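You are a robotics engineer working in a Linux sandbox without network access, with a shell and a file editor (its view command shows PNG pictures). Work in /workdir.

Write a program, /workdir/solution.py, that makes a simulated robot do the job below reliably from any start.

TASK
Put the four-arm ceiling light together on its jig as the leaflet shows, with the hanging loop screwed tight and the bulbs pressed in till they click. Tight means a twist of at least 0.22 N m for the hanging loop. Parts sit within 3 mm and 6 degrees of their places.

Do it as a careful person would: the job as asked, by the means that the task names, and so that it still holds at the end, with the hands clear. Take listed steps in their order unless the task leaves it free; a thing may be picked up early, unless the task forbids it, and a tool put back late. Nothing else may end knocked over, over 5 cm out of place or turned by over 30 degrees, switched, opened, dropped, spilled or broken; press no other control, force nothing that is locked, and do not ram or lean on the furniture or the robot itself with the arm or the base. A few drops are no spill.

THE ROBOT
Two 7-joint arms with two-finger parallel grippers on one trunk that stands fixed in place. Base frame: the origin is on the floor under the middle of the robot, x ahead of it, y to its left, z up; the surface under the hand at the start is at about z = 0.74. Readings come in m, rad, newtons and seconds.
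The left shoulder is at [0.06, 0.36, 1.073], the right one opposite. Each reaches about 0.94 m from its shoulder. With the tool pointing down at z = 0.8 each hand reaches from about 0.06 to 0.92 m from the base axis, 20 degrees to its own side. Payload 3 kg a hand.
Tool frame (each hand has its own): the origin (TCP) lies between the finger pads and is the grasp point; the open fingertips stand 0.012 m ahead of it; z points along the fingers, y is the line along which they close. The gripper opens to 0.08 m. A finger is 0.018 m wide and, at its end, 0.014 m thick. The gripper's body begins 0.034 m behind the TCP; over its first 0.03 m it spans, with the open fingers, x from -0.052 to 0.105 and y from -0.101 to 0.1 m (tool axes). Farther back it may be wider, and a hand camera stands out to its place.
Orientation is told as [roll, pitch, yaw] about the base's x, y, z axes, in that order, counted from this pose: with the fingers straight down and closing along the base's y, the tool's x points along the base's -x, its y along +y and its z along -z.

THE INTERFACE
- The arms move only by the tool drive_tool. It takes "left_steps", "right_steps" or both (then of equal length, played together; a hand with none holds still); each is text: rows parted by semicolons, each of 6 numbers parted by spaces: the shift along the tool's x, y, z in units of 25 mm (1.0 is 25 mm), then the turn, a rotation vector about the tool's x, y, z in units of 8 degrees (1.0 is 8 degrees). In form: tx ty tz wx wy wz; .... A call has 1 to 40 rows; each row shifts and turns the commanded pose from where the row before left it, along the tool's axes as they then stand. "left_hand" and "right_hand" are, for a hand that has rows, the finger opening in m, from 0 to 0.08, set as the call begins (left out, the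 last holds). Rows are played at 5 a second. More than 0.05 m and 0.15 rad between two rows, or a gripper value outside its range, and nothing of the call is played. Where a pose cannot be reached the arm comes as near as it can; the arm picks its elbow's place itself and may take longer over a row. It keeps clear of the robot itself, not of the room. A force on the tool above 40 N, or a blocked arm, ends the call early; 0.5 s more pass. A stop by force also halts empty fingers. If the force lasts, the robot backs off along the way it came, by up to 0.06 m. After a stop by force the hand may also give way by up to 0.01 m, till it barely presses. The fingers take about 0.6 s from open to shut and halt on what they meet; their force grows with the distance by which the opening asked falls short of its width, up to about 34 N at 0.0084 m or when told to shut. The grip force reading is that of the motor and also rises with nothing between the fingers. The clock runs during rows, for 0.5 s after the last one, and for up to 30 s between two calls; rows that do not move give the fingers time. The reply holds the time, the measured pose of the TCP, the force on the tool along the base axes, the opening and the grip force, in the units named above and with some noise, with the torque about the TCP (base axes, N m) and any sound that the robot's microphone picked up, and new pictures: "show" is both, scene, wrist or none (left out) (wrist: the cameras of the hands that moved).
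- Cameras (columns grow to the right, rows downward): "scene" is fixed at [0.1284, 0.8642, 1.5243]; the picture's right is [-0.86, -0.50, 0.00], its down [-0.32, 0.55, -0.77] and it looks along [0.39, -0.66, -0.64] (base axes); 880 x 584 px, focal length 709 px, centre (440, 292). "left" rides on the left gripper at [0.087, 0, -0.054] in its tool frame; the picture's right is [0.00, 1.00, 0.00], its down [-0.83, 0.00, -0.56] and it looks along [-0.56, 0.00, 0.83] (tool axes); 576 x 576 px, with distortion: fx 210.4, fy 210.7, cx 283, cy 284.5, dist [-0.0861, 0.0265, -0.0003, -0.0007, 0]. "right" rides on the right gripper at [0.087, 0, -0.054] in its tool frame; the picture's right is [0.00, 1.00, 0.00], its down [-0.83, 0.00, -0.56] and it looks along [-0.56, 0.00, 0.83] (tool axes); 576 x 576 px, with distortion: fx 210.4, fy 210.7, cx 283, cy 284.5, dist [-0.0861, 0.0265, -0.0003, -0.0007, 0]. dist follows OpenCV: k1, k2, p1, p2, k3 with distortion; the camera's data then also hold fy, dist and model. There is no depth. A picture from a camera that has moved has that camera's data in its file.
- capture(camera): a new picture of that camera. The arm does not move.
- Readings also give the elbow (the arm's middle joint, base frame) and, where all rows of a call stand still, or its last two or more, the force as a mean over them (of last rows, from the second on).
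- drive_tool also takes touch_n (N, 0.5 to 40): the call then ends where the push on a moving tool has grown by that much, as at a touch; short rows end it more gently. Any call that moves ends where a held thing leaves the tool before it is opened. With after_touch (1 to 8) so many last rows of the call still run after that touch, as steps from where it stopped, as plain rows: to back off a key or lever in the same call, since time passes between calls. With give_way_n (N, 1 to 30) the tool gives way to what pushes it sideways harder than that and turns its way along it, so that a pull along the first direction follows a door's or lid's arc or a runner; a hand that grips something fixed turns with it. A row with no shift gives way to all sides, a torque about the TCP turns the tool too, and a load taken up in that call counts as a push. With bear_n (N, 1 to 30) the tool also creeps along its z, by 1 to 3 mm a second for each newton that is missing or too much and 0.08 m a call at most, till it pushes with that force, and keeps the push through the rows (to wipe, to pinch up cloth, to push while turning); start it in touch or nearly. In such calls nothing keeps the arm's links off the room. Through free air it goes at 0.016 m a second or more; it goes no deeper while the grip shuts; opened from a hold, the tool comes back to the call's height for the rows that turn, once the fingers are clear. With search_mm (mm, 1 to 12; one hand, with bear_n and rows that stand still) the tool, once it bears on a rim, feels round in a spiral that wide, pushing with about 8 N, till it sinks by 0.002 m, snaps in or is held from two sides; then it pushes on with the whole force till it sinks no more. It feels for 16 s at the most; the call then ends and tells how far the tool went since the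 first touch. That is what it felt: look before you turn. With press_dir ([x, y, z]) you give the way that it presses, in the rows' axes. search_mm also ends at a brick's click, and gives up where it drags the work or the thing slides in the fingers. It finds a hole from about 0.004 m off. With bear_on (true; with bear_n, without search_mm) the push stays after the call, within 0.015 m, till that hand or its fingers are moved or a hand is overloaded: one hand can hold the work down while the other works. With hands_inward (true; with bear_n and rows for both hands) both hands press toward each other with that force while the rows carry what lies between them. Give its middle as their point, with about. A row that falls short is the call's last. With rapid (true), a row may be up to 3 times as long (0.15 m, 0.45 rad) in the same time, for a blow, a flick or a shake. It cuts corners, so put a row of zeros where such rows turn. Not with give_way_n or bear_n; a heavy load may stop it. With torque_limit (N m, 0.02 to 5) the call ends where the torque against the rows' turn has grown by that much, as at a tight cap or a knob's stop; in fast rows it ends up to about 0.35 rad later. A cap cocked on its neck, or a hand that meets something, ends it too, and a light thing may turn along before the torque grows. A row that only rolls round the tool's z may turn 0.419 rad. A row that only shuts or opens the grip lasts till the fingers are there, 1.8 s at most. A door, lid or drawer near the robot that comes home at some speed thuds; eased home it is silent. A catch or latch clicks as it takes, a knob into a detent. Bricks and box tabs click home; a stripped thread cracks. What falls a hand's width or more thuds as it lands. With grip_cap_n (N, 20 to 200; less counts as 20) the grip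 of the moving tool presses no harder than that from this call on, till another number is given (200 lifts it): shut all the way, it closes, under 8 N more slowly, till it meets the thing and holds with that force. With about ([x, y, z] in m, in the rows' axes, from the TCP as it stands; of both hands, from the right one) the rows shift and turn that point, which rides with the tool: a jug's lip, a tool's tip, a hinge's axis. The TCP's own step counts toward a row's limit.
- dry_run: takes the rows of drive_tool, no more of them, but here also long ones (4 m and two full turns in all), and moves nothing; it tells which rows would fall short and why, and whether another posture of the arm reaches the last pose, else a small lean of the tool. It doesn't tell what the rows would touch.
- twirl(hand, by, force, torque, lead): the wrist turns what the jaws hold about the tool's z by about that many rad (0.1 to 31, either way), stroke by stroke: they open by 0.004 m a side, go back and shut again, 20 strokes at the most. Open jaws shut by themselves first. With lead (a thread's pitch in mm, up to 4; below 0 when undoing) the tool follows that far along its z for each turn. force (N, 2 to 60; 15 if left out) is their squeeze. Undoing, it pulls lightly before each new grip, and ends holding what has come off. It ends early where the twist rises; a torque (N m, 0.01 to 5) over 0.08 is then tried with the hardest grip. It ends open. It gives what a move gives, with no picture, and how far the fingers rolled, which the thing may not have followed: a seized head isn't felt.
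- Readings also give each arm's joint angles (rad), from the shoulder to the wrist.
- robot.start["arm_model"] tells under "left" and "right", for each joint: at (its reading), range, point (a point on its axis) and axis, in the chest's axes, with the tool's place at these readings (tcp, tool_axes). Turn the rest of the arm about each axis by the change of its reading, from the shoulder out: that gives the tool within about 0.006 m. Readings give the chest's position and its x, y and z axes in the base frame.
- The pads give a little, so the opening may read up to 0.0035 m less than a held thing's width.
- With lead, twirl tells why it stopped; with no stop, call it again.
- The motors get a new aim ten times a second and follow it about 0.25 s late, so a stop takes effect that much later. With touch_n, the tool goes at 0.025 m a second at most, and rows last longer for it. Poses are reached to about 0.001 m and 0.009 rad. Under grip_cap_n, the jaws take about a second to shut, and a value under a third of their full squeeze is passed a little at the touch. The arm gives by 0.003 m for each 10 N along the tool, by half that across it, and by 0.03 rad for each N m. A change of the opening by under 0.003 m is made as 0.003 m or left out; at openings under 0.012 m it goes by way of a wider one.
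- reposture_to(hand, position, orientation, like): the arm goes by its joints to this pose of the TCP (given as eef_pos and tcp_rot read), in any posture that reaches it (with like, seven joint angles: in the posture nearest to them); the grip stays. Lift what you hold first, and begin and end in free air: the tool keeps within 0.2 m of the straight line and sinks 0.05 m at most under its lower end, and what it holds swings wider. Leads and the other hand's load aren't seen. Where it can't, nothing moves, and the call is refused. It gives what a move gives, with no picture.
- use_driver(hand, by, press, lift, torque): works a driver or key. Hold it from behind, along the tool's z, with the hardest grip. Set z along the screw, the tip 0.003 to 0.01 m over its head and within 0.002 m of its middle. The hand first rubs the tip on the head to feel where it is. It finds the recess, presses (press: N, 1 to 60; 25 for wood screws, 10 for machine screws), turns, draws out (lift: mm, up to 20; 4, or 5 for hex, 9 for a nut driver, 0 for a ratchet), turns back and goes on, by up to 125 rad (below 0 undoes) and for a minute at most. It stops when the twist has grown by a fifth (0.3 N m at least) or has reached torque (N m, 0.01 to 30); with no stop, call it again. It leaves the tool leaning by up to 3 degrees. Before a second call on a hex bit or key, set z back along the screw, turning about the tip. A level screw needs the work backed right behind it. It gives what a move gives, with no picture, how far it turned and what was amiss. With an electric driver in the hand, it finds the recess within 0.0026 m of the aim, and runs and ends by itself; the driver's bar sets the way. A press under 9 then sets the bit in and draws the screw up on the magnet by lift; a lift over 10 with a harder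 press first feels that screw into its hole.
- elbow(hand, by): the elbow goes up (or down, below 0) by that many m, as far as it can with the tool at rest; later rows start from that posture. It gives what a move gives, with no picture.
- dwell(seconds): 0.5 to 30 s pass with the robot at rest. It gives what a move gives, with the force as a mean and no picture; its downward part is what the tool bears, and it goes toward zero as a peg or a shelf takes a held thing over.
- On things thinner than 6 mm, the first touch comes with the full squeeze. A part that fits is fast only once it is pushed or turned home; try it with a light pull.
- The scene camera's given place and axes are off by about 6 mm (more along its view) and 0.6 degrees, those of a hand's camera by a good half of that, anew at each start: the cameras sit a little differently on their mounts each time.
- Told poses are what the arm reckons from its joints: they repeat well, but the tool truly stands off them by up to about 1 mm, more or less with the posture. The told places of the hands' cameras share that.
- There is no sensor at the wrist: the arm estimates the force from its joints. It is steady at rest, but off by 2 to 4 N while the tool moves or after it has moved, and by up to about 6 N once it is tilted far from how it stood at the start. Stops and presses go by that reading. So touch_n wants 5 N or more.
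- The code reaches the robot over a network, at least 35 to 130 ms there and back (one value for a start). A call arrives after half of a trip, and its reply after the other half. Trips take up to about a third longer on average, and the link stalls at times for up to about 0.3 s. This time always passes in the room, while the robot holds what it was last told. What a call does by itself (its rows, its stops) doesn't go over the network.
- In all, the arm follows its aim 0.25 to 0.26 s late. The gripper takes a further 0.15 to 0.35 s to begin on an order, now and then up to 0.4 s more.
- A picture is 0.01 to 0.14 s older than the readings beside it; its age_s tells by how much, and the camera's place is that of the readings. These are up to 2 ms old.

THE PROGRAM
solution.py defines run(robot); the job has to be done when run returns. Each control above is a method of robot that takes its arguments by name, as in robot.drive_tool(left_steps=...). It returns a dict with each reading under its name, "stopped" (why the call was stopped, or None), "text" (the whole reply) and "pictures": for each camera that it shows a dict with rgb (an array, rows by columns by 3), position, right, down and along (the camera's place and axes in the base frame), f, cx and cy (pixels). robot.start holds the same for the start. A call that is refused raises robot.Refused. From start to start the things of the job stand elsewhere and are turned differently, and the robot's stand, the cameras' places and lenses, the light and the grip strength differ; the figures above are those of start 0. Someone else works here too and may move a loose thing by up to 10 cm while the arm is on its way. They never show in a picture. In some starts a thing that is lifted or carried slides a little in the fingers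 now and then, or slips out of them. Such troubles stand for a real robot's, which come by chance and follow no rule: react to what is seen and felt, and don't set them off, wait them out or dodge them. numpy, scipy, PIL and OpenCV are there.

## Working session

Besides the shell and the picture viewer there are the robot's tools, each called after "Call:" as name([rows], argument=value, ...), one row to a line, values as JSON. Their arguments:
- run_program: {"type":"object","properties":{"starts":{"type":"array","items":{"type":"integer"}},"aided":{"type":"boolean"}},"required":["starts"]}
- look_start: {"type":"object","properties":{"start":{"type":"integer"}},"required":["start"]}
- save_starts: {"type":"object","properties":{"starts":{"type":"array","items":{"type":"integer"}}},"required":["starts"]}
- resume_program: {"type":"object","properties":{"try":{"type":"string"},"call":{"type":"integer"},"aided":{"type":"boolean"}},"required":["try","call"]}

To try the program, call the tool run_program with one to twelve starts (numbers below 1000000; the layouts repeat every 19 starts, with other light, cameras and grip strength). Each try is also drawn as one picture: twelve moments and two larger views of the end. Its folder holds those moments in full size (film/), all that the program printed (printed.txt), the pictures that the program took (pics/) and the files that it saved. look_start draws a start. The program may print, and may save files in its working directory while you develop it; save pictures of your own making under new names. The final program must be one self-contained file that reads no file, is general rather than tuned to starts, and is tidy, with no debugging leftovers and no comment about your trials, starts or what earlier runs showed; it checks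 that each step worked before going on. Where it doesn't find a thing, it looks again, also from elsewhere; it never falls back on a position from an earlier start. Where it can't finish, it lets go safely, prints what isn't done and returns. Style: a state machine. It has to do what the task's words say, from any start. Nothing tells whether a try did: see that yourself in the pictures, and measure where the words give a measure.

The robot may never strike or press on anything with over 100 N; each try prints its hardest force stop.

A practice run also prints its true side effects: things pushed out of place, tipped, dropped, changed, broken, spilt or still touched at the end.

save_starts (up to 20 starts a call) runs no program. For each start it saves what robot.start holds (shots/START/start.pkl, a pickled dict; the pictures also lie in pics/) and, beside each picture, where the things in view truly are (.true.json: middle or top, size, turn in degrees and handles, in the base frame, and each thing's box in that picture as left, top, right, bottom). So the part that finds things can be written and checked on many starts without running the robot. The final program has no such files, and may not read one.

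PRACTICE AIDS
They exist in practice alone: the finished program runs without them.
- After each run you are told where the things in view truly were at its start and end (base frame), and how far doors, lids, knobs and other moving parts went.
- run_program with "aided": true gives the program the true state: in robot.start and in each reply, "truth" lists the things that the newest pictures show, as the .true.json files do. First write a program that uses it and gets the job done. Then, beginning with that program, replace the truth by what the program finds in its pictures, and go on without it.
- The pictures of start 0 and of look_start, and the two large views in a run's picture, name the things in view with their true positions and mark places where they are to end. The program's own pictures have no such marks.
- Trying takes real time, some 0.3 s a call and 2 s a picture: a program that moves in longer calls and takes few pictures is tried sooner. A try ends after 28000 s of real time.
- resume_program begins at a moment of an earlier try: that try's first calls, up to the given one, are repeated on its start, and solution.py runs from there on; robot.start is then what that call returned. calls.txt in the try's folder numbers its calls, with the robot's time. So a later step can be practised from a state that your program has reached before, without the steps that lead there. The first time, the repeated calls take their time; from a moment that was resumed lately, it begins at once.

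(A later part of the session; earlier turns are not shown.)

```bash
cd /workdir; cat src/d_view.py src/e_fit.py
```

```text
# ---------------------------------------------------------------- pictures

def sigmoid(x):
    return 0.5 + 0.5 * np.tanh(0.5 * x)


def blur(image, sigma):
    return cv2.GaussianBlur(image, (0, 0), sigma)


def sample(image, uv, how=cv2.INTER_LINEAR):
    """The image at any array of (column, row) positions."""
    flat = uv.reshape(-1, 2)
    padded = np.zeros((len(flat) // 1024 + 1, 1024, 2), np.float32)
    padded.reshape(-1, 2)[:len(flat)] = flat
    values = cv2.remap(image, padded, None, how, borderMode=cv2.BORDER_CONSTANT)
    return values.reshape(-1, *image.shape[2:])[:len(flat)].reshape(*uv.shape[:-1], *image.shape[2:])


class View:
    """One picture of a hand camera, with the pose of the tool at that time."""

    def __init__(self, picture, tool, opening, mount):
        self.rgb = np.asarray(picture["rgb"], np.uint8)
        left, _, right = np.linalg.svd(np.array([picture[k] for k in ("right", "down", "along")]).T)
        self.told = pose(picture["position"], left @ right)
        self.focal = np.array([picture["f"], picture.get("fy", picture["f"])])
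        self.centre = np.array([picture["cx"], picture["cy"]])
        self.lens = np.array(picture.get("dist", np.zeros(5)), float)
        self.tool, self.opening = tool, opening
        self.remount(mount)

    def remount(self, mount):
        """Corrects the camera's told place by the calibration of its mount."""
        self.frame = self.told @ mount
        self.eye = self.frame[:3, 3]
        self.clear = self.past_the_hand()

    def project(self, points):
        q = (points - self.eye.astype(points.dtype)) @ self.frame[:3, :3].astype(points.dtype)
        depth = np.maximum(q[..., 2], 1e-3)
        x, y = q[..., 0] / depth, q[..., 1] / depth
        k1, k2, p1, p2, k3 = self.lens.tolist()
        r2 = np.minimum(x * x + y * y, 6)
        gain = 1 + r2 * (k1 + r2 * (k2 + r2 * k3))
        u = x * gain + 2 * p1 * x * y + p2 * (r2 + 2 * x * x)
        v = y * gain + 2 * p2 * x * y + p1 * (r2 + 2 * y * y)
        return np.stack([u * float(self.focal[0]) + float(self.centre[0]),
                         v * float(self.focal[1]) + float(self.centre[1])], -1)

    def rays(self, uv):
        camera = np.array([[self.focal[0], 0, self.centre[0]], [0, self.focal[1], self.centre[1]], [0, 0, 1]])
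        flat = cv2.undistortPointsIter(uv.reshape(-1, 1, 2).astype(float), camera, self.lens, None, None,
                                       (cv2.TERM_CRITERIA_COUNT, 25, 0))[:, 0]
        return unit(np.c_[flat, np.ones(len(flat))] @ self.frame[:3, :3].T).reshape(*uv.shape[:-1], 3)

    def past_the_hand(self):
        """Mask of the pixels that the hand itself leaves free."""
        height, width = self.rgb.shape[:2]
        edge = self.project(apply(self.tool, np.array([[0.029, y, -0.032] for y in np.linspace(-0.1, 0.1, 21)])))
        hand = np.zeros((height, width), np.uint8)
        cv2.fillPoly(hand, [np.int32(np.vstack([edge, [[2 * width, 2 * height], [-width, 2 * height]]]))], 1)
        hand[:2], hand[:, :2], hand[:, -2:] = 1, 1, 1
        for finger in self.project(apply(self.tool, finger_sections(self.opening))):
            for corners in np.concatenate([finger[:-1], finger[1:]], 1):
                cv2.fillConvexPoly(hand, cv2.convexHull(np.int32(np.round(corners))), 1)
        return 1 - cv2.dilate(hand, np.ones((3, 3)))

    def shows(self, uv):
        return sample(self.clear, uv, cv2.INTER_NEAREST) > 0

    def beside(self, things, margin=2.5 * MM):
        """Mask of the pixels that neither the hand nor one of the things covers."""
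        free = self.clear.copy()
        for thing in things:
            points = apply(thing.place, thing.shape.points)
            uv = np.rint(self.project(points)).astype(int)
            uv = uv[((uv >= 0) & (uv < free.shape[::-1])).all(1)]
            if len(uv):
                size = min(15, math.ceil(margin * self.focal[0] / np.linalg.norm(points - self.eye, axis=1).mean()))
                dots = np.zeros_like(free)
                dots[uv[:, 1], uv[:, 0]] = 1
                free &= 1 - cv2.dilate(dots, np.ones((2 * size + 1,) * 2))
        return free

    def against_bench(self):
        """Brightness, redness and yellowness of each pixel against the bare bench round it."""
        logs = np.log(blur(self.rgb.astype(np.float32), 0.7) + 6)
        red, green, blue = cv2.split(logs)
        tones = cv2.merge([(red + green) / 2, red - green, green - blue])
        small = np.ascontiguousarray(tones[2::4, 2::4])
        rows, columns = np.mgrid[2:tones.shape[0]:4, 2:tones.shape[1]:4]
        ray = self.rays(np.stack([columns, rows], -1))
        spot = self.eye + ray * ((BENCH - self.eye[2]) / np.minimum(ray[..., 2], -1e-3))[..., None]
        over = (self.clear[2::4, 2::4] > 0) & (np.abs(spot[..., 0] - 0.62) < 0.34) & (np.abs(spot[..., 1]) < 0.7)
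        wooden = over & (small[..., 1] + small[..., 2] > 0.3)
        known = small[wooden] if wooden.sum() > 50 else small.reshape(-1, 3)
        usual = np.median(known[known[:, 0] >= np.percentile(known[:, 0], 30)], 0)
        bench = np.broadcast_to(usual, small.shape)
        for _ in range(3):
            off = (small - bench) / np.float32([0.45, 0.05, 0.08])
            weight = np.exp(-0.5 * (off * off).sum(-1, keepdims=True)) * self.clear[2::4, 2::4, None]
            bench = (blur(small * weight, 7) + 0.02 * usual) / (blur(weight, 7)[..., None] + 0.02)
        return tones - cv2.resize(bench, tones.shape[1::-1])

    def colours(self):
        """How surely (0 to 255) each pixel is brass, black, pale, or of any colour but that of wood."""
        bright, red, yellow = cv2.split(self.against_bench())
        brass = sigmoid((yellow - 0.8 * red - 0.1) / 0.02)
        black = sigmoid((-bright - 0.62) / 0.08)
        grey = sigmoid((-yellow - red - 0.09) / 0.02)
        foreign = np.maximum.reduce([grey, sigmoid((red - 0.3) / 0.02), brass * sigmoid((bright + 0.9) / 0.08)])
        return np.uint8(cv2.merge([brass, black, grey * (1 - brass) * (1 - black), foreign]) * 255)


def calibrate(views):
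    """Where a hand camera truly sits on its mount, or None if the pictures do not tell.

    Specks of the bench must fall on the same spot in all views."""
    told = np.array([view.told for view in views])

    def mount_of(x):
        return pose(x[:3], turn(x[3:]))

    def on_bench(x, which, rays):
        frames = (told @ mount_of(x))[which]
        down = np.einsum("nij,nj->ni", frames[:, :3, :3], rays)
        return frames[:, :2, 3] + down[:, :2] * ((BENCH - frames[:, 2, 3]) / down[:, 2])[:, None]

    def misfit(x):
        gaps = on_bench(x, first, rays) - on_bench(x, second, partners)
        return np.r_[gaps.ravel(), 0.03 * x] / MM

    x = np.zeros(6)
    for cell, reach in ((1.5 * MM, 18), (1.0 * MM, 4)):
        first, second, rays, partners = matched_specks(views, cell, reach)
        if len(first) < 40:
            return None
        for scale in (4, 1.2, 0.4):
            x = least_squares(misfit, x, loss="cauchy", f_scale=scale, x_scale=MM).x
        for view in views:
            view.remount(mount_of(x))
    return mount_of(x) if np.median(np.abs(misfit(x))) < 0.8 else None


def matched_specks(views, cell, reach, half=8):
    """Pairs of views, with their rays (camera axes) to the same speck of the bench."""
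    grid = np.stack(np.meshgrid(np.arange(0.25, 1.0, cell), np.arange(-0.7, 0.7, cell), [BENCH], indexing="ij"), -1)
    grid = grid[:, :, 0].astype(np.float32)
    maps = []
    for view in views:
        uv = view.project(grid)
        tones = sample(view.against_bench(), uv, cv2.INTER_CUBIC)
        soft = blur(tones, 2 * MM / cell)
        steep = np.hypot(grid[..., 0] - view.eye[0], grid[..., 1] - view.eye[1]) < 1.35 * (view.eye[2] - BENCH)
        bare = steep & view.shows(uv) & view.shows(uv + [0, 15])
        bare &= (soft[..., 0] > -0.6) & (np.abs(soft[..., 1]) < 0.06) & (np.abs(soft[..., 2]) < 0.14)
        grain = blur(tones[..., 0], 1.2 * MM / cell) - blur(tones[..., 0], 4 * MM / cell)
        maps.append((grain, cv2.erode(bare.astype(np.uint8), np.ones((2 * half + 5,) * 2))))
    pairs, span = [], half + reach
    for i, (grain, bare) in enumerate(maps):
        inner = np.pad(bare[span:-span, span:-span], span)
        specks = cv2.goodFeaturesToTrack(grain, 60, 0.02, 12, mask=inner, blockSize=7)
        for c, r in ([] if specks is None else specks[:, 0].astype(int)):
            patch = grain[r - half:r + half + 1, c - half:c + half + 1]
            for j, (other, other_bare) in enumerate(maps):
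                if j == i or not other_bare[r, c]:
                    continue
                area = other[r - span:r + span + 1, c - span:c + span + 1]
                peak = sharp_peak(cv2.matchTemplate(area, patch, cv2.TM_CCOEFF_NORMED))
                if peak is not None:
                    spots = grid[r, c], grid[r, c] + np.r_[(peak - reach) * cell, 0]
                    pairs.append((i, j, *[apply(inverse(views[k].frame), p) for k, p in zip((i, j), spots)]))
    return [np.array(column) for column in zip(*pairs)] if pairs else [[]] * 4


def sharp_peak(score):
    """Row and column, to a fraction, of a match that is good and sharp in both directions."""
    r, c = np.unravel_index(score.argmax(), score.shape)
    if score[r, c] < 0.75 or min(r, c) == 0 or max(r, c) == len(score) - 1:
        return None
    s = score[r - 1:r + 2, c - 1:c + 2].astype(float)
    cross = (s[2, 2] + s[0, 0] - s[2, 0] - s[0, 2]) / 4
    bend = -np.array([[s[2, 1] + s[0, 1] - 2 * s[1, 1], cross], [cross, s[1, 2] + s[1, 0] - 2 * s[1, 1]]])
    if np.linalg.eigvalsh(bend)[0] < 0.02:
        return None
    return np.linalg.solve(bend, [(s[2, 1] - s[0, 1]) / 2, (s[1, 2] - s[1, 0]) / 2]) + [r, c]


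# ------------------------------------------------- measuring by the outline

def shifts(*vectors):
    """Ways in which a pose may be off: one row (shift, turn about the origin) for each."""
    return [np.r_[v, 0, 0, 0] for v in vectors]


def turns(pivot, *vectors):
    return [np.r_[np.cross(pivot, v), v] for v in vectors]


def moved(matrix, twist):
    pivot = matrix[:3, 3]
    return shifted(turned_about(matrix, twist[3:], pivot), twist[:3] + np.cross(twist[3:], pivot))


class Outline:
    """The lines of a shape in some views, and the edges that the pictures have near them.

    For a carried shape the pose is told in the tool frame."""

    STEP = 0.25     # pixels between the samples across a line

    def __init__(self, shape, place, views, others=(), carried=False):
        self.sights = []
        for view in views:
            carrier = view.tool if carried else np.eye(4)
            frame = carrier @ place
            away = np.linalg.norm(apply(frame, shape.middle) - view.eye)
            points, tangents = shape.outline(apply(inverse(frame), view.eye), np.clip(away / 110, MM, 3 * MM))
            points, tangents = apply(frame, points), tangents @ frame[:3, :3].T
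            seen = view.shows(view.project(points))
            for other, other_place in others:
                back = inverse(other_place)
                seen[seen] = ~other.hides(apply(back, points[seen]), apply(back, view.eye), 0.3 * MM)
            if seen.any():
                points, uv = points[seen], view.project(points[seen])
                along = unit(view.project(points + tangents[seen] * 1e-4) - uv)
                across = along[:, ::-1] * [1, -1]
                gain = np.stack([((view.project(points + axis * 1e-5) - uv) * across).sum(1) / 1e-5
                                 for axis in carrier[:3, :3].T], 1)
                lever = np.c_[gain, np.cross(apply(inverse(carrier), points), gain)]
                self.sights.append((view, uv, along, across, lever))
        self.levers = np.vstack([np.zeros((0, 6))] + [sight[-1] for sight in self.sights])

    def edges(self, reach):
        """For each sample, the strength (0 to 1) of the edges at each offset, and their exact offsets."""
        ticks = np.arange(-round(reach / self.STEP) - 3, round(reach / self.STEP) + 4) * self.STEP
        strengths, offsets = [], []
        for view, uv, along, across, _ in self.sights:
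            spots = uv[:, None] + ticks[:, None] * across[:, None]
            before, middle, after = (sample(view.rgb, spots + k * along[:, None], cv2.INTER_CUBIC).astype(np.float32)
                                     for k in (-0.9, 0, 0.9))
            colour = (before + middle + after) / 3
            rise = np.linalg.norm(colour[:, 4:] - colour[:, :-4], axis=-1)
            slant = np.linalg.norm(after - before, axis=-1)[:, 3:-3] / 1.8
            faint = 4 + 0.07 * colour.mean(-1)[:, 3:-3]
            low, top, high = rise[:, :-2], rise[:, 1:-1], rise[:, 2:]
            peak = (top >= low) & (top > high) & view.shows(spots[:, 3:-3])
            strengths.append(peak * top ** 2 / (top ** 2 + faint ** 2 + 2 * slant ** 2))
            offsets.append(ticks[3:-3] + self.STEP * peak * 0.5 * (low - high) / np.minimum(low + high - 2 * top, -1e-6))
        return np.vstack(strengths), np.vstack(offsets)

    def best_match(self, ways):
        """The amounts of the given ways of moving that bring most lines onto edges."""
        slopes = self.levers @ ways.T
        reach = float(np.clip(2.2 * np.percentile(np.linalg.norm(slopes, axis=1), 90), 2, 24))
        strength, _ = self.edges(reach)
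        rows, middle = np.arange(len(slopes)), strength.shape[1] // 2
        chance = np.random.default_rng(0)
        tries, scatter = np.zeros((1, len(ways))), 1.1
        for width in (max(reach / 6, 1.0), max(reach / 12, 0.8), 0.7, 0.6):
            wide = cv2.GaussianBlur(strength.astype(np.float32), (0, 1), width / self.STEP) * width / self.STEP * 2.5
            wide = np.pad(np.minimum(wide, 1), ((0, 0), (1, 1)))
            tries = np.repeat(tries, 600 // len(tries), 0)
            tries = tries + scatter * chance.standard_normal(tries.shape)
            columns = np.clip(np.rint(tries @ slopes.T / self.STEP) + middle + 1, 0, wide.shape[1] - 1).astype(int)
            scores = wide[rows, columns].mean(1) - 0.006 * (tries ** 2).sum(1)
            tries, scatter = tries[np.argsort(-scores)[:12]], scatter * 0.35
        return tries[0]

    def nearest_edges(self, reach):
        strength, offset = self.edges(reach)
        chosen = np.arange(len(offset)), (strength * np.exp(-0.5 * (offset / (0.6 * reach)) ** 2)).argmax(1)
        return strength[chosen], offset[chosen]

    def support(self):
        """The share of the lines that lie on an edge."""
        if len(self.levers) < 12:
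            return 0.0
        strength, offset = self.nearest_edges(1.5)
        return float(np.mean(strength * np.exp(-0.5 * (offset / 0.7) ** 2)))


def measure(shape, place, views, ways, others=(), carried=False):
    """Fits a pose to the pictures.  Returns it with the share of the outline that agrees."""
    ways, gone = np.array(ways), np.zeros(len(ways))
    for reach in (None, 2.5, 1.5, 1.5):
        outline = Outline(shape, place, views, others, carried)
        if len(outline.levers) < 12:
            return place, 0.0
        if reach is None:
            step = outline.best_match(ways)
        else:
            slopes, step = outline.levers @ ways.T, np.zeros(len(ways))
            strength, offset = outline.nearest_edges(reach)
            for _ in range(6):
                weight = strength / (1 + ((offset - slopes @ step) / (0.3 * reach)) ** 2)
                step = np.linalg.solve(slopes.T @ (slopes * weight[:, None]) + 1.5 * np.eye(len(ways)),
                                       slopes.T @ (weight * offset) - 1.5 * gone)
        place, gone = moved(place, step @ ways), gone + step
    return place, Outline(shape, place, views, others, carried).support()
```

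```bash
cd /workdir; cat src/f_find.py src/g_hand.py
```

```text
# ----------------------------------------------------------------- finding

LAYERS = np.array([3, 8, 13, 19, 26, 33, 40, 52, 66, 146]) * MM
GRID = 3 * MM


class Rest:
    """One way in which a shape rests on the bench.

    tilt: degrees by which its axis leans from the vertical.
    period: the turn about the vertical after which it looks the same (0 if it is round).
    spins: turns about the vertical that its colours alone cannot tell apart.
    lowest: the height from which its colour stands out against the bench.
    slack: how freely its height and slope may vary, as when it is propped on something."""

    def __init__(self, shape, tilt=0, period=360, spins=(0,), lowest=0.0, slack=None):
        self.shape, self.period, self.spins = shape, period * DEG, spins
        self.slack = float(tilt != 0) if slack is None else slack
        self.place = pose(rotation=turn(X * tilt * DEG))
        corner = apply(self.place, shape.points)[:, 2].min() if tilt else 0
        self.place[:3, 3] = np.r_[-apply(self.place, shape.middle)[:2], -corner]
        self.probes = self.pick_probes(LAYERS[LAYERS > lowest])

    def pick_probes(self, layers):
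        """For each of its colours, points on the layers that should have it and points that should not."""
        ticks = np.arange(-self.shape.radius - 9 * MM, self.shape.radius + 9 * MM, 2 * MM)
        points = np.stack(np.meshgrid(ticks, ticks, layers), -1).reshape(-1, 3)
        own = apply(inverse(self.place), points)
        away = self.shape.distance(own)
        plan = apply(self.place, self.shape.points[self.shape.colours != WOOD])[:, :2]
        aside = cKDTree(plan).query(points[:, :2])[0] > 3.5 * MM
        chance, probes = np.random.default_rng(0), []
        for colour in {solid.colour for solid in self.shape.solids} - {WOOD}:
            near = np.min([s.distance(own) for s in self.shape.solids if s.colour == colour], 0)
            inside = points[(near < -0.6 * MM) & (away > -8 * MM) & (away < 0)]
            outside = points[aside & (near > 4 * MM) & (near < 10 * MM)]
            probes.append((colour, *[chance.permutation(p)[:60] for p in (inside, outside)]))
        return probes

    def at(self, spot, yaw):
        return pose(np.r_[spot[:2], BENCH], turn(Z * yaw)) @ self.place

    def ways(self, place, off, slack=1.0):
        """The ways in which a pose of this rest may be wrong, if it is known to about off."""
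        middle, slack = apply(place, self.shape.middle), slack * self.slack
        ways = shifts(X * off, Y * off)
        if self.period:
            ways += turns(middle, Z * off / self.shape.radius)
        if slack:
            level_axes = [unit(np.cross(Z, place[:3, 2]))] if abs(place[2, 2]) < 0.7 else [X, Y]
            ways += shifts(Z * slack * MM) + turns(middle, *np.array(level_axes) * slack * 4 * DEG)
            ways += turns(middle, place[:3, 2] * slack * 2 * DEG) if self.shape in (ARM, LOOP) else []
        return ways


class Thing:
    """A thing of known shape where it was last seen."""

    def __init__(self, rest, place, score=0.0):
        self.rest, self.shape, self.place, self.score = rest, rest.shape, place, score
        self.failures = []      # poses of the tool at which it could not be taken

    @property
    def middle(self):
        return apply(self.place, self.shape.middle)

    def overlaps(self, other, share):
        if np.linalg.norm(self.middle - other.middle) > self.shape.radius + other.shape.radius:
            return False
        return any(np.mean(b.shape.distance(apply(inverse(b.place) @ a.place, a.shape.points)) < 2 * MM) > share
                   for a, b in ((self, other), (other, self)))


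def agreement(views, masks, low, high, heights, cell):
    """Layer by layer over a grid: the mean colours of the views that see each point, and their weight."""
    grid = np.stack(np.meshgrid(*[np.arange(a, b, cell) for a, b in zip(low, high)], [0], indexing="ij"), -1)
    grid = grid[:, :, 0].astype(np.float32)
    for height in heights:
        grid[..., 2] = BENCH + height
        total, weights = np.zeros((*grid.shape[:2], 4), np.float32), np.zeros(grid.shape[:2], np.float32)
        for view, mask in zip(views, masks):
            bounds = np.clip((view.eye[:2, None] + [-0.6, 0.6] - np.c_[low]) / cell, 0, None).astype(int)
            area = slice(*bounds[0]), slice(*bounds[1])
            uv, offset = view.project(grid[area]), grid[area] - view.eye.astype(np.float32)
            weight = sample(mask, uv, cv2.INTER_NEAREST) / (1 + (np.einsum("ijk,ijk->ij", offset, offset) / 0.2) ** 4)
            total[area] += sample(view.colours, uv) * weight[..., None]
            weights[area] += weight
        yield total / (weights[..., None] + 0.02), weights


class Layers:
    """The colours that the views agree on over a part of the bench, apart from the known things."""

    RIM = 48    # cells added round the grid

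    def __init__(self, views, low, high, known):
        self.low = np.array(low)
        agreed, striking = [], []
        for mean, weights in agreement(views, [view.beside(known) for view in views], low, high, LAYERS, GRID):
            mean = cv2.copyMakeBorder(mean[..., :3], *[self.RIM] * 4, cv2.BORDER_REPLICATE)
            agreed.append(np.uint8(mean))
            striking.append(np.uint8(mean - 0.8 * cv2.blur(mean, (41, 41)) > 70))
        self.agreed, self.striking = (np.moveaxis(maps, -1, 0).copy() for maps in (agreed, striking))
        self.size = weights.shape

    def matches(self, rest):
        """The poses at which a resting shape suits the colours, each with its score."""
        best, best_yaw = np.zeros(self.size), np.zeros(self.size)
        for yaw in np.arange(0, rest.period, 5 * MM / rest.shape.radius) if rest.period else [0.0]:
            likely = True
            for colour, inside, _ in rest.probes:
                hits = sum(self.striking[colour, k, i:i + self.size[0], j:j + self.size[1]]
                           for k, i, j in self.steps(inside[:10], yaw))
                likely = likely & (hits >= 5)
            cells = np.nonzero(likely)
            score = np.min([self.mean(colour, inside, cells, yaw) - 0.8 * self.mean(colour, outside, cells, yaw)
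                            for colour, inside, outside in rest.probes], 0)
            best_yaw[cells] = np.where(score > best[cells], yaw, best_yaw[cells])
            best[cells] = np.maximum(best[cells], score)
        peaks = np.argwhere((best == ndimage.maximum_filter(best, 11)) & (best > 0.28))
        return [(rest.at(self.low + cell * GRID, best_yaw[tuple(cell)]), best[tuple(cell)]) for cell in peaks]

    def steps(self, points, yaw):
        across = np.rint(points @ turn(Z * yaw)[:2].T / GRID).astype(int) + self.RIM
        return np.c_[np.searchsorted(LAYERS, points[:, 2]), across]

    def mean(self, colour, points, cells, yaw):
        k, i, j = self.steps(points, yaw).T
        return self.agreed[colour, k, cells[0][:, None] + i, cells[1][:, None] + j].mean(1) / 255


def best_views(views, point, count=5):
    """The nearest views that show a point."""
    showing = [view for view in views if view.shows(view.project(point[None]))[0]]
    return sorted(showing, key=lambda view: np.linalg.norm(view.eye - point))[:count]


def around(things, middle, reach=0.2):
    return [(t.shape, t.place) for t in things if np.linalg.norm(t.middle - middle) < reach]


def verified(thing, views, known, spins=(0,), off=3 * MM):
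    """Fits a thing to the nearest views, starting from several headings.  Tells whether they show it."""
    near, others = best_views(views, thing.middle), around(known, thing.middle)

    def fitted(place, count):
        return measure(thing.shape, place, near[:count], thing.rest.ways(place, off), others)

    count = 2 if len(spins) > 2 else 4
    tries = [fitted(turned_about(thing.place, Z * spin * DEG, thing.middle), count) for spin in spins]
    thing.place, thing.score = max(tries, key=lambda fit: fit[1])
    if thing.score > 0.25:
        thing.place, thing.score = fitted(thing.place, len(near))
    return thing.score > 0.42


def find(views, wanted, low, high, known=()):
    """Looks between two corners of the bench for so many things of each shape, beside the known ones."""
    layers, found = None, []
    for rest in RESTS:
        missing = wanted.get(rest.shape, 0) - sum(thing.shape is rest.shape for thing in found)
        misses = 0
        if missing > 0 and (layers is None or found and rest.shape is LOOP):
            layers = Layers(views, low, high, [*known, *found])
        for place, s in sorted(layers.matches(rest) if missing > 0 else [], key=lambda match: -match[1]):
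            thing, sure = Thing(rest, place), [*known, *found]
            thing.first = s
            if any(thing.overlaps(other, 0.3) for other in sure):
                continue
            if verified(thing, views, sure, rest.spins) and not any(thing.overlaps(other, 0.08) for other in sure):
                found.append(thing)
                missing -= 1
            else:
                misses += 1
                MISSED.append(thing)
            if missing == 0 or misses == 10:
                break
    return found


MISSED = []
RESTS = [Rest(JIG, period=0.1, spins=range(0, 90, 9), lowest=45 * MM), Rest(RACK, period=90),
         Rest(SLEEVE, period=0, lowest=0.1),
         Rest(ARM), Rest(COLUMN, period=0), Rest(LOOP, 103, spins=range(0, 360, 30)), Rest(DISH, period=0),
         Rest(BULB, 90, spins=(0, 180)), Rest(TUBE, period=0, lowest=35 * MM),
         Rest(LOOP, 87, spins=range(0, 360, 30), slack=2), Rest(BULB, 90, spins=(0, 180), slack=3),
         Rest(ARM, 88), Rest(ARM, -88), Rest(COLUMN, 107.5), Rest(TUBE, 90, period=180)]


# ------------------------------------------------------------------- hands

class Chain:
    """The kinematics of one arm, for many postures at once."""

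    def __init__(self, model, chest):
        self.rest, self.limits = np.array(model["at"]), np.array(model["range"])
        self.points, self.axes = np.array(model["point"]) + chest, unit(np.array(model["axis"]))
        self.mirror = -np.sign(self.axes[0, 2])
        self.tool = pose(model["tcp"] + chest, Rotation.from_matrix(np.transpose(model["tool_axes"])).as_matrix())

    def forward(self, angles):
        """Tool poses, and the points and axes of the joints."""
        frames = np.tile(np.eye(4), (len(angles), 1, 1))
        points, axes = [], []
        for point, axis, by in zip(self.points, self.axes, (angles - self.rest).T):
            points.append(frames[:, :3, :3] @ point + frames[:, :3, 3])
            axes.append(frames[:, :3, :3] @ axis)
            joint = np.tile(np.eye(4), (len(angles), 1, 1))
            joint[:, :3, :3] = Rotation.from_rotvec(by[:, None] * axis).as_matrix()
            joint[:, :3, 3] = point - joint[:, :3, :3] @ point
            frames = frames @ joint
        return frames @ self.tool, np.stack(points, 1), np.stack(axes, 1)

    def solve(self, tools):
        """Postures with the elbow up for tool poses, and how far each stays from the joints' limits."""
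        tools = np.reshape(tools, (-1, 4, 4))
        wrists = tools[:, :3, 3] - 0.2 * tools[:, :3, 2] - self.points[0]
        angles = np.tile([0.0, 0.4, 0.0, 2.0, 0.0, 0.9, 0.0], (len(tools), 1))
        angles[:, 0] = -self.mirror * np.arctan2(wrists[:, 1], wrists[:, 0])
        angles[:, 6] = angles[:, 0] + self.mirror * np.arctan2(-tools[:, 0, 1], tools[:, 1, 1])
        for _ in range(22):
            reached, points, axes = self.forward(angles)
            turning = Rotation.from_matrix(tools[:, :3, :3] @ reached[:, :3, :3].transpose(0, 2, 1)).as_rotvec()
            error = np.c_[tools[:, :3, 3] - reached[:, :3, 3], 0.3 * turning]
            slopes = np.concatenate([np.cross(axes, reached[:, None, :3, 3] - points), 0.3 * axes], 2)
            slopes[:, 2] = 0
            step = np.linalg.solve(slopes @ slopes.transpose(0, 2, 1) + 2e-4 * np.eye(7), slopes @ error[..., None])
            angles += np.clip(step[..., 0], -0.4, 0.4)
            angles[:, :6] = np.clip(angles[:, :6], *self.limits[:6].T)
        middle = self.limits[6].mean()
        angles[:, 6] = middle + wrap(angles[:, 6] - middle)
        leeway = np.minimum(angles - self.limits[:, 0], self.limits[:, 1] - angles)
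        leeway[:, [3, 5]] = np.minimum(leeway[:, [3, 5]], angles[:, [3, 5]] - [0.5, 0.1])    # straight elbow, wrist
        return angles, np.where(np.linalg.norm(error, axis=1) < MM, leeway.min(1), -1.0)


def between(start, end, share):
    swing = turn_vector(end[:3, :3] @ start[:3, :3].T)
    return pose(start[:3, 3] + share * (end[:3, 3] - start[:3, 3]), turn(share * swing) @ start[:3, :3])


def stepped(path, stride, swing):
    """The poses along a path, no farther apart than stride and swing."""
    poses = [path[0]]
    for start, end in zip(path, path[1:]):
        change = inverse(start) @ end
        count = max(np.linalg.norm(change[:3, 3]) / stride, np.linalg.norm(turn_vector(change[:3, :3])) / swing)
        count = max(1, math.ceil(count - 1e-6))
        poses += [between(start, end, (k + 1) / count) for k in range(count)]
    return poses


def rows_of(poses):
    changes = [inverse(start) @ end for start, end in zip(poses, poses[1:])]
    rows = [np.r_[c[:3, 3] / (25 * MM), turn_vector(c[:3, :3]) / (8 * DEG)] for c in changes]
    return "; ".join(" ".join(f"{value:.5f}" for value in row) for row in rows)


class Hand:
    """One arm with its gripper and camera."""

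    def __init__(self, robot, side):
        self.robot, self.side = robot, side
        self.chain = Chain(robot.start["arm_model"][side], np.array(robot.start["chest position"]))
        self.mount = np.eye(4)
        self.read(robot.start)
        self.aim = self.tool

    def read(self, reply):
        def reading(name):
            return np.array(reply[f"{self.side}_{name}"], float)

        roll, pitch, yaw = reading("tcp_rot")
        self.tool = pose(reading("eef_pos"), tool_rotation(yaw, pitch, roll))
        self.angles, self.width = reading("joint angles"), float(reading("width"))
        self.force = reading("mean force" if f"{self.side}_mean force" in reply else "wrist_force")
        self.torque = reading("torque")
        self.reply = reply
        self.stopped = reply["stopped"] or ("out of reach" if "hand out of reach" in reply["text"] else "")
        return reply

    def drive(self, path, stride=0.04, swing=0.13, opening=None, rest=0, **options):
        """Moves through the poses, then rests for some rows.  Tells whether it got to the end."""
        poses = stepped([self.aim, *path], stride, swing)
        poses += poses[-1:] * rest
        if opening is not None:
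            options[f"{self.side}_hand"] = float(np.clip(opening, 0, 0.08))
        for first in range(0, len(poses) - 1, 40):
            self.read(self.robot.drive_tool(**{f"{self.side}_steps": rows_of(poses[first:first + 41])}, **options))
            if self.stopped:
                self.aim = self.tool
                return False
        self.aim = poses[-1]
        return True

    def can_follow(self, path):
        poses = stepped([self.aim, *path], 1.0, 1.0)
        return "fall short" not in self.robot.dry_run(**{f"{self.side}_steps": rows_of(poses)})["text"]

    def look(self):
        self.drive([], rest=2, show="wrist")
        return View(self.reply["pictures"][self.side], self.tool, self.width, self.mount)
```

```bash
cd /workdir; cat src/h_space.py src/i_plan.py; cat dev/env.py dev/both.sh dev/t18.py dev/t21.py dev/build.py
```

```text
# -------------------------------------------------------------- free space

CELL = 2 * MM
MAP_LOW, MAP_HIGH = np.array([0.28, -0.92]), np.array([1.12, 0.92])
MARGINS = np.array([0, 2, 4, 6, 10, 16, 24]) * MM
CARD_SLOPE = 2.4    # a leaflet leans back: its rise for each unit behind its foot


def disc(radius):
    return cv2.getStructuringElement(cv2.MORPH_ELLIPSE, (2 * radius + 1,) * 2)


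def cells_of(points):
    """Indices into the flattened maps of the bench."""
    rows, columns = np.rint((MAP_HIGH - MAP_LOW) / CELL).astype(int)
    i = np.clip((points[..., 0] - MAP_LOW[0]) / CELL + 0.5, 0, rows - 1).astype(np.int32)
    return i * columns + np.clip((points[..., 1] - MAP_LOW[1]) / CELL + 0.5, 0, columns - 1).astype(np.int32)


def map_clutter(views, known):
    """Two maps of the bench: the heights of the things of unknown shape, and where the bench is bare."""
    def layers(things, heights):
        masks = [view.beside(things) for view in views]
        return agreement(views, masks, MAP_LOW, MAP_HIGH - CELL, heights, 2 * CELL)

    def opened(mask):
        return cv2.morphologyEx(np.uint8(mask), cv2.MORPH_OPEN, np.ones((3, 3))) > 0

    _, in_view = next(layers([], [0.0]))
    ground, _ = next(layers(known, [4 * MM]))
    standing = opened((ground[..., 3] > 65) | (in_view < 0.1))
    bare = ~standing & (cv2.blur(ground[..., BLACK], (5, 5)) < 100)
    across = MAP_LOW[1] + np.arange(bare.shape[1]) * 2 * CELL
    bare &= (across < max(thing.middle[1] for thing in known)) & (across > min(thing.middle[1] for thing in known))
    top = np.zeros(standing.shape, np.float32)
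    heights = np.array([4, 14, 24, 34, 46, 60, 80, 100, 120, 140, 165, 190, 220, 250, 280, 300]) * MM
    for (mean, weights), above in zip(layers(known, heights[:-1]), heights[1:]):
        foreign = np.where(weights < 0.1, 255, mean[..., 3])
        standing = opened(standing & (foreign > 100))
        top[standing & (foreign > 170)] = above
    _, _, boxes, _ = cv2.connectedComponentsWithStats(np.uint8(opened(ground[..., 3] > 170))[:180])
    for column, row, wide, deep, _ in boxes[1:]:
        if wide * 2 * CELL > 0.25 and deep * 2 * CELL > 0.04 and row > 25:
            card = ground[row:, column:column + wide, 3] > 170
            foot = ndimage.median_filter(card.argmax(0), 31)
            behind = (np.arange(len(card))[:, None] - foot + 1.5) * 2 * CELL
            top[row:, column:column + wide] = np.clip(behind * CARD_SLOPE, 0, heights[-1])
    top[0] = 0
    top = cv2.dilate(top, np.ones((3, 3)))
    return [np.kron(coarse, np.ones((2, 2), coarse.dtype)) for coarse in (top, bare)]


def box_points(low, high, step):
    return Block(WOOD, low, high).surface(step * MM).astype(np.float32)


def ball_points(radius, count):
    height = np.linspace(-1, 1, count)
    angle = np.arange(count) * math.pi * (3 - math.sqrt(5))
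    ring = np.sqrt(1 - height ** 2)
    return radius * np.c_[ring * np.cos(angle), ring * np.sin(angle), height]


@functools.lru_cache
def finger_points(opening):
    """Points on the surface of both fingers, in the tool frame."""
    sections = finger_sections(opening)
    weights = [[(1 - a) * (1 - b), (1 - a) * b, a * b, a * (1 - b)]
               for a in np.linspace(0, 1, 6) for b in np.linspace(0, 1, 5)]
    rim = np.array([w for w in weights if min(w) == 0])
    shares = np.linspace(0, 1, 5)[1:, None, None, None, None]
    slices = (sections[:, :-1] * (1 - shares) + sections[:, 1:] * shares).reshape(-1, 4, 3)
    return np.vstack([*(weights @ sections[:, 0]), *(rim @ slices)]).astype(np.float32)


HAND_POINTS = np.vstack([
    box_points((-32, -102, -100), (32, 102, -34), 8),       # the gripper's body
    box_points((-54, -30, -100), (-32, 30, -45), 9),        # its plug
    box_points((32, -24, -100), (117, 24, -61), 9),         # the camera and its bracket
    box_points((60, -24, -61), (107, 24, -42), 8),
    *[circle(52 * MM, -depth * MM, 12 * MM)[0].astype(np.float32) for depth in range(100, 200, 12)]])
LINK_POINTS = ball_points(48 * MM, 40).astype(np.float32)


class Terrain:
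    """A map of heights.  What is clear of it can also be lifted straight up."""

    def __init__(self, clutter, things):
        top = np.where(clutter > 0, BENCH + clutter, 0).astype(np.float32)
        for thing in things:
            points = apply(thing.place, thing.shape.points)
            np.maximum.at(top.reshape(-1), cells_of(points), points[:, 2])
        top = cv2.morphologyEx(top, cv2.MORPH_CLOSE, np.ones((3, 3)))
        self.top = top
        self.grown = [cv2.dilate(top, disc(round(margin / CELL))).ravel() + np.float32(margin) for margin in MARGINS]

    def room(self, points):
        """The margin that each set of points keeps from everything on the bench; below 0 if none."""
        cells, heights = cells_of(points), points[..., 2]
        room, going = np.full(len(points), -1.0), np.arange(len(points))
        for margin, top in zip(MARGINS, self.grown):
            going = going[(heights[going] > top[cells[going]]).all(1)]
            room[going] = margin
        return room


def carried(tools, points):
    """Points of the tool frame at many poses of the tool."""
    tools = tools.astype(np.float32)
    return points.astype(np.float32) @ tools[:, :3, :3].transpose(0, 2, 1) + tools[:, None, :3, 3]


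def tightness(room):
    return np.where(room < 0, np.inf, (6 * MM / (room + 2 * MM)) ** 2)


def strain(chain, tools, terrain, near=None, seats=None):
    """How awkward each pose of the tool is, by the joints' limits and the room round the hand.

    near: the fingers and their load, in the tool frame.
    seats: for each pose, the spot on the light round which the parts are made to pass the hand."""
    cost = np.full(len(tools), np.inf)
    going = np.flatnonzero(tools[:, 2, 2] < -math.cos(66 * DEG))
    angles, leeway = chain.solve(tools[going])
    going, angles, leeway = (each[leeway > 0.06] for each in (going, angles, leeway))
    for part in np.array_split(np.arange(len(going)), len(going) // 200 + 1):
        which = going[part]
        body = carried(tools[which], HAND_POINTS)
        if seats is not None:
            body[np.linalg.norm(body[..., :2] - seats[which, None, :2].astype(np.float32), axis=-1) < 36 * MM, 2] = 9
        _, joints, _ = chain.forward(angles[part])
        wrist, elbow = joints[:, 5], joints[:, 3]
        middles = np.stack([joints[:, 6], wrist, *[wrist + (elbow - wrist) * k / 5 for k in (1, 2, 3)]], 1)
        links = (middles[:, :, None].astype(np.float32) + LINK_POINTS).reshape(len(which), len(LINK_POINTS) * 5, 3)
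        clear = (terrain.room(links) == MARGINS[-1]) & (links[..., 2].min(1) > BENCH + 0.03)
        clear &= body[..., 2].min(1) > BENCH + 4 * MM
        cost[which] = np.where(clear, 2 * tightness(terrain.room(body)) + (0.15 / leeway[part]) ** 2, np.inf)
        if near is not None:
            cost[which] += tightness(terrain.room(carried(tools[which], near)))
    return cost


def route(chain, start, end, terrain, near):
    """Poses that lead up from start, across as low as is safe, and down to end; or None."""
    floor = max(min(start[2, 3], end[2, 3]), BENCH + 0.07)
    heights = np.arange(floor, max(floor + 0.01, BENCH + 0.43), 0.035)
    ends = [pose(np.r_[tool[:2, 3], max(height, tool[2, 3])], tool[:3, :3]) for tool in (start, end) for height in heights]
    angles, leeway = (each.reshape(2, len(heights), -1) for each in chain.solve(ends))
    best, best_cost = None, np.inf
    for k, height in enumerate(heights):
        tops = [max(np.flatnonzero(np.cumprod(leeway[side, :k + 1, 0] > 0.06)), default=0) for side in (0, 1)]
        first, last = angles[0, tops[0]], angles[1, tops[1]]
        middle = chain.forward((first + last)[None] / 2)[0][0]
        middle[2, 3] = max(middle[2, 3], height)
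        for pull in (0, 0.15):
            via, via_leeway = chain.solve([shifted(middle, -pull * level(heading(middle[:3, 3] - chain.points[0])))])
            if via_leeway[0] < 0.06:
                continue
            postures = np.vstack([np.linspace(a, b, math.ceil(np.abs(b - a) @ JOINT_STEPS) + 2)
                                  for a, b in ((first, via[0]), (via[0], last))])
            path = chain.forward(postures)[0]
            cost = strain(chain, path, terrain, near).max() + 1.5 * (height - floor) + 2 * pull
            if carried(path, near)[..., 2].min() > BENCH + 0.015 and cost < best_cost:
                best, best_cost = [ends[tops[0]], *path[1:-1], ends[len(heights) + tops[1]], end], cost
        if best_cost < 1.5 * (height - floor) + 0.45:
            break
    return best


JOINT_STEPS = np.array([22, 18, 0, 14, 7, 7, 7])    # poses on a route for each rad of a joint


# ---------------------------------------------------------------- planning

class Grip:
    """A way to hold a part: at a height on its axis, across a width, with the tool pitched."""

    def __init__(self, along, width, pitch, gap, fits, cost):
        self.along, self.width, self.pitch, self.fits, self.cost = along * MM, width * MM, pitch * DEG, fits, cost
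        self.opening = min(self.width + 2 * gap * MM, 0.08)

    def tool(self, place, yaw):
        point = apply(place, Z * self.along)
        tips = 12 * MM * math.cos(self.pitch) + 9 * MM * abs(math.sin(self.pitch))
        return pose(np.r_[point[:2], max(point[2], BENCH + tips + 2 * MM)], tool_rotation(yaw, self.pitch))


def grips(along, width, fitting, others=(), cost=0.0):
    """Grips at the pitches from which a part can be fitted, and at others that only serve to move it."""
    return [Grip(along, width, pitch, gap, pitch in fitting,
                 cost + 0.8 * (gap < 5) + 0.5 * (abs(pitch) != 45) * (pitch / 35) ** 2)
            for pitch in (*fitting, *others) for gap in (7, 3.5)]


LEANS = (0, -20, 20, -35, 35)
STANDING_GRIPS = {
    ARM: grips(66, 16.9, LEANS),
    COLUMN: grips(79, 24, LEANS),
    DISH: grips(17, 57.4, LEANS) + grips(22.5, 57.4, (), LEANS, cost=1),
    TUBE: grips(34, 23.5, LEANS)}
LYING_GRIPS = {
    ARM: grips(62, 16.9, (), (45, *LEANS)),
    COLUMN: grips(42, 33.6, (45,), LEANS),
    LOOP: grips(8, 20.9, (45,), LEANS),
    TUBE: grips(30, 23.5, (45,), LEANS),
    BULB: grips(29, 24.8, (45,), LEANS)}
YAWS = np.arange(24) * 15 * DEG


def stands(place):
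    return place[2, 2] > 0.7


def grips_for(shape, place):
    return (STANDING_GRIPS if stands(place) else LYING_GRIPS).get(shape, [])


class Move:
    """A plan to take a thing with a hand and to put it at a goal: on a seat of the light, or aside."""

    def __init__(self, cost=np.inf, thing=None, hand=None, grip=None, tool=None, goal=None, seat=None):
        self.cost, self.thing, self.hand, self.grip, self.tool = cost, thing, hand, grip, tool
        self.goal, self.seat = goal, seat


def cheapest(moves):
    return min([Move(), *moves], key=lambda move: move.cost)


def picks(hand, thing, grip, terrain):
    """The poses at which a hand can take a thing with a grip, with their costs, the best first."""
    yaws = YAWS if stands(thing.place) else heading(thing.place[:3, 2]) + np.array([0, math.pi])
    tools = np.array([grip.tool(thing.place, yaw) for yaw in yaws])
    costs = grip.cost + strain(hand.chain, tools, terrain, finger_points(grip.opening))
    for failed in thing.failures:
        costs += 3 * (np.abs(tools - failed).max((1, 2)) < 0.3)
    return [(costs[k], tools[k]) for k in np.argsort(costs) if costs[k] < np.inf]


def best_seating(hand, shape, holds, seats, terrain):
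    """Of all holds, seats and turns on them the least awkward: its cost, hold, goal and seat."""
    spins = [pose(rotation=turn(Z * yaw)) for yaw in ([0] if shape is ARM else YAWS)]
    ways = [(k, seat.place @ spin, seat) for k in range(len(holds)) for seat in seats for spin in spins]
    tools = np.array([goal @ inverse(holds[k][1]) for k, goal, _ in ways])
    costs = strain(hand.chain, tools, terrain, seats=np.array([goal[:3, 3] for _, goal, _ in ways]))
    costs += [holds[k][0] for k, _, _ in ways]
    return costs.min(), *ways[costs.argmin()]


def plan_fitting(hands, thing, seats, terrain):
    """The best move that takes a thing straight to one of the seats."""
    best = Move()
    for grip in sorted(grips_for(thing.shape, thing.place), key=lambda grip: grip.cost):
        for hand in hands:
            if not grip.fits or grip.cost + 0.5 >= best.cost:
                continue
            options = picks(hand, thing, grip, terrain)[:len(YAWS) if thing.shape is ARM else 1]
            if options and options[0][0] < best.cost:
                holds = [(cost, inverse(tool) @ thing.place) for cost, tool in options]
                cost, k, goal, seat = best_seating(hand, thing.shape, holds, seats, terrain)
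                best = cheapest([best, Move(cost, thing, hand, grip, options[k][1], goal, seat)])
    return best


def best_picks(hands, thing, terrain, enough=0.0):
    """For each hand and grip the best way to take a thing, the best first."""
    moves = []
    for grip in sorted(grips_for(thing.shape, thing.place), key=lambda grip: grip.cost):
        for hand in hands:
            moves += [Move(cost, thing, hand, grip, tool) for cost, tool in picks(hand, thing, grip, terrain)[:1]]
        if cheapest(moves).cost < enough:
            break
    return sorted(moves, key=lambda move: move.cost)


def open_spots(terrain, bare, radius, middle):
    """Spots of the bare bench with room for a thing of this radius, the roomiest and nearest first."""
    room = cv2.distanceTransform(np.uint8(np.pad(bare & (terrain.top == 0), 1)), cv2.DIST_L2, 5)[1:-1, 1:-1] * CELL
    spots = MAP_LOW + np.argwhere(np.ones_like(room[::10, ::10])) * 10 * CELL
    room = room[::10, ::10].ravel() - radius
    worth = np.where(room > 0.025, np.minimum(room, 0.07) - 0.06 * np.linalg.norm(spots - middle[:2], axis=1), -np.inf)
    chosen = []
    while len(chosen) < 16 and worth.max() > -np.inf:
        chosen.append(spots[worth.argmax()])
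        worth[np.linalg.norm(spots - chosen[-1], axis=1) < 0.085] = -np.inf
    return chosen


def plan_aside(hands, thing, seats, terrain, later_terrain, bare):
    """The best move that sets a thing down where it can be taken later and fitted to one of the seats."""
    takes = best_picks(hands, thing, terrain)
    spots = open_spots(later_terrain, bare, thing.shape.radius, thing.middle) if takes else []
    best = Move()
    for rest in [rest for rest in RESTS if rest.shape is thing.shape and rest.slack <= 1 and spots]:
        places = np.array([rest.at(spot, yaw) for spot in spots for yaw in YAWS[::2]])
        if stands(thing.place) and not stands(places[0]):
            continue
        later = np.min([cost_from(hand, thing.shape, places, seats, later_terrain) for hand in hands], 0)
        later = later + np.linalg.norm(places[:, :2, 3] - thing.middle[:2], axis=1)
        for take in takes:
            if take.cost + later.min() + 0.3 < best.cost:
                tools = places @ inverse(inverse(take.tool) @ thing.place)
                costs = take.cost + later + strain(take.hand.chain, tools, terrain, finger_points(take.grip.opening))
                if costs.min() < best.cost:
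                    best = Move(costs.min(), thing, take.hand, take.grip, take.tool, places[costs.argmin()])
    return best


def cost_from(hand, shape, places, seats, terrain):
    """What it would cost a hand to fit a part from each of the places (twelve headings at each spot)."""
    grip = grips_for(shape, places[0])[0]
    yaws = [heading(place[:3, 0 if stands(place) else 2]) for place in places]
    tools = np.array([grip.tool(place, yaw) for place, yaw in zip(places, yaws)])
    costs = strain(hand.chain, tools, terrain, finger_points(grip.opening))
    if stands(places[0]):
        costs = np.repeat(costs.reshape(-1, 12).min(1), 12)
    if not grip.fits:
        return costs + 5
    spins = [pose(rotation=turn(Z * yaw)) for yaw in (YAWS if shape is ARM else [0])]
    holds = [(0, inverse(tools[0]) @ places[0] @ spin) for spin in spins]
    return costs + best_seating(hand, shape, holds, seats, terrain)[0]
import glob,pickle,time,sys,os,json
for _f in sorted(glob.glob('/workdir/src/[a-y]_*.py')): exec(compile(open(_f).read(),_f,'exec'))
from PIL import Image,ImageDraw
np.set_printoptions(precision=2,suppress=True,linewidth=200)
def tool_of(r,side):
    a=r[side+'_tcp_rot'];return pose(r[side+'_eef_pos'],tool_rotation(a[2],a[1],a[0]))
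def survey(n,cal=True):
    st,o=pickle.load(open(glob.glob(f'/workdir/runs/00[567]_start{n}/survey.pkl')[0],'rb'))
    cf=f'/workdir/dev/cal{n}.pkl';C=pickle.load(open(cf,'rb')) if cal and os.path.exists(cf) else {}
    vs={s:[View(r['pictures'][s],tool_of(r,s),r[s+'_width'],C[s] if C else np.eye(4)) for r in o if r['side']==s] for s in SIDES}
    T={}
    for r in [st]+o:
        for t in r['truth']:T[(t['name'],tuple(np.round(t['centre'],2)))]=t
    return st,vs,list(T.values())
def truth_pose(t):
    c=np.array(t['centre']);y=t['yaw']*DEG;k=t['name'].split()[1]
    if k=='arm':return k,pose(np.r_[(c+level(y)*0.04375)[:2],BENCH],turn(Z*y))
    if k=='bulb':
        R=turn(Z*(y-math.pi/2))@turn(Y*t['tilt']*DEG);return k,pose(c-R[:,2]*.028,R)
    return k,pose(np.r_[c[:2],BENCH])
def sheet(ims,out='/workdir/dev/a.png',W=1750):
    x=y=h=0;pos=[];ims=[Image.fromarray(i) if isinstance(i,np.ndarray) else i for i in ims]
    for i in ims:
        if x+i.width>W:x=0;y+=h;h=0
        pos.append((x,y));x+=i.width+4;h=max(h,i.height+4)
    im=Image.new('RGB',(W,y+h))
    for i,p in zip(ims,pos):im.paste(i,p)
    im.save(out)
def overlay(items,v,size=430,pad=8,flip=True,focus=None):
    """items: (shape, world pose)"""
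    uvs=[]
    for S,T in items:
        p,t=S.outline(apply(inverse(T),v.eye),max(1.0*MM,np.linalg.norm(T[:3,3]-v.eye)/150));uv=v.project(apply(T,p));uvs.append(uv[v.shows(uv)])
    uv=uvs[0] if focus is None else v.project(np.array(focus))
    if len(uv)==0:return Image.new('RGB',(20,20))
    lo=np.clip(uv.min(0)-pad,0,575);hi=np.clip(uv.max(0)+pad,0,575);z=size/max(max(hi-lo),1)
    M=np.array([[z,0,-lo[0]*z],[0,z,-lo[1]*z]]);im=cv2.warpAffine(v.rgb,M,tuple(np.maximum((hi-lo)*z,2).astype(int)),flags=cv2.INTER_CUBIC)
    for k,uv in enumerate(uvs):
        for u in (uv-lo)*z:cv2.circle(im,tuple(np.round(u).astype(int)),1,[(0,255,255),(255,0,255),(0,255,0)][k%3],-1)
    im=Image.fromarray(im)
    return im.rotate(180) if flip else im
SH={'arm':ARM,'column':COLUMN,'dish':DISH,'tube':TUBE,'bulb':BULB,'loop':LOOP}
def saved(run):
    S=pickle.load(open(glob.glob(f'/workdir/runs/{run}*/saved.pkl')[0],'rb'))
    def f(v):return [f(x) for x in v] if isinstance(v,list) else View(*v['view']) if isinstance(v,dict) and 'view' in v else v
    return {k:f(v) for k,v in S.items()}
export OPENBLAS_NUM_THREADS=1; python $1 1 2 3 4 5 6 7 8 9 > /tmp/a.txt 2>&1 & python $1 10 11 12 13 14 15 16 17 18 19 >/tmp/b.txt 2>&1; wait; cat /tmp/a.txt /tmp/b.txt
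exec(open('/workdir/dev/env.py').read())
cv2.setNumThreads(1)
NAME={JIG:'jig',RACK:'rack',SLEEVE:'sleeve',ARM:'arm',COLUMN:'column',LOOP:'loop',DISH:'dish',TUBE:'tube',BULB:'bulb'}
W={JIG:1,RACK:1,SLEEVE:1,ARM:4,COLUMN:1,LOOP:1,DISH:4,TUBE:4,BULB:4}
for n in map(int,sys.argv[1:]):
    st,vs,T=survey(n);views=vs['left']+vs['right'];t0=time.process_time();MISSED.clear()
    F=find(views,W,(.3,-.68),(1.0,.68))
    pickle.dump([(RESTS.index(f.rest),f.place) for f in F],open(f'dev/found{n}.pkl','wb'))
    print(n,'cpu',round(time.process_time()-t0,1),'missing',{NAME[k]:c-sum(f.shape is k for f in F) for k,c in W.items() if c!=sum(f.shape is k for f in F)},'misses',len(MISSED),'lowest',*[(NAME[f.shape],round(f.score,2),round(float(f.first),2)) for f in sorted(F,key=lambda f:f.score)[:2]],'best miss',*[(NAME[f.shape],round(f.score,2),(f.middle[:2]*1e3).round()) for f in sorted(MISSED,key=lambda f:-f.score)[:1]])
    for t in T:
        d=min(((np.linalg.norm((f.middle-t['centre'])[:2]),NAME[f.shape]) for f in F))
        if d[0]>.003 or d[1] not in t['name']:print('    truth',t['name'],t['centre'],t.get('tilt'),d)
    for f in F:
        if f.shape is BULB and abs(angle_between(f.place[:3,2],Z)/DEG-90)>4:print('    tilted',f.middle*1e3,round(angle_between(f.place[:3,2],Z)/DEG),round(f.score,2))
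exec(open('/workdir/dev/env.py').read())
cv2.setNumThreads(1)
for n in map(int,sys.argv[1:]):
    st,vs,T=survey(n);views=vs['left']+vs['right']
    known=[Thing(RESTS[k],P) for k,P in pickle.load(open(f'dev/found{n}.pkl','rb'))]
    t0=time.process_time();top,bare=map_clutter(views,known);pickle.dump((top,bare),open(f'dev/clutter{n}.pkl','wb'))
    t1=time.process_time();te=Terrain(top,known);print(n,top.shape,round(t1-t0,2),round(time.process_time()-t1,2))
    h=np.clip((te.top-BENCH)/.3,0,1)**.6;im=cv2.applyColorMap(np.uint8(h*255),cv2.COLORMAP_TURBO)[...,::-1].copy();im[(te.top==0)&bare]=(60,60,60);im[(te.top==0)&~bare]=0
    Image.fromarray(im[::-1,::-1]).resize((430,196),Image.NEAREST).save(f'/tmp/c{n}.png')
import glob,sys
parts=sorted(glob.glob('/workdir/src/[a-y]_*.py'))
s=''.join(open(f).read() for f in parts)
if len(sys.argv)>1:
    for f in sys.argv[1:]:s+='\n\n'+open(f).read()
else: s+=open('/workdir/src/z_run.py').read()
open('/workdir/solution.py','w').write(s)
print(len(s.splitlines()),'lines')
```

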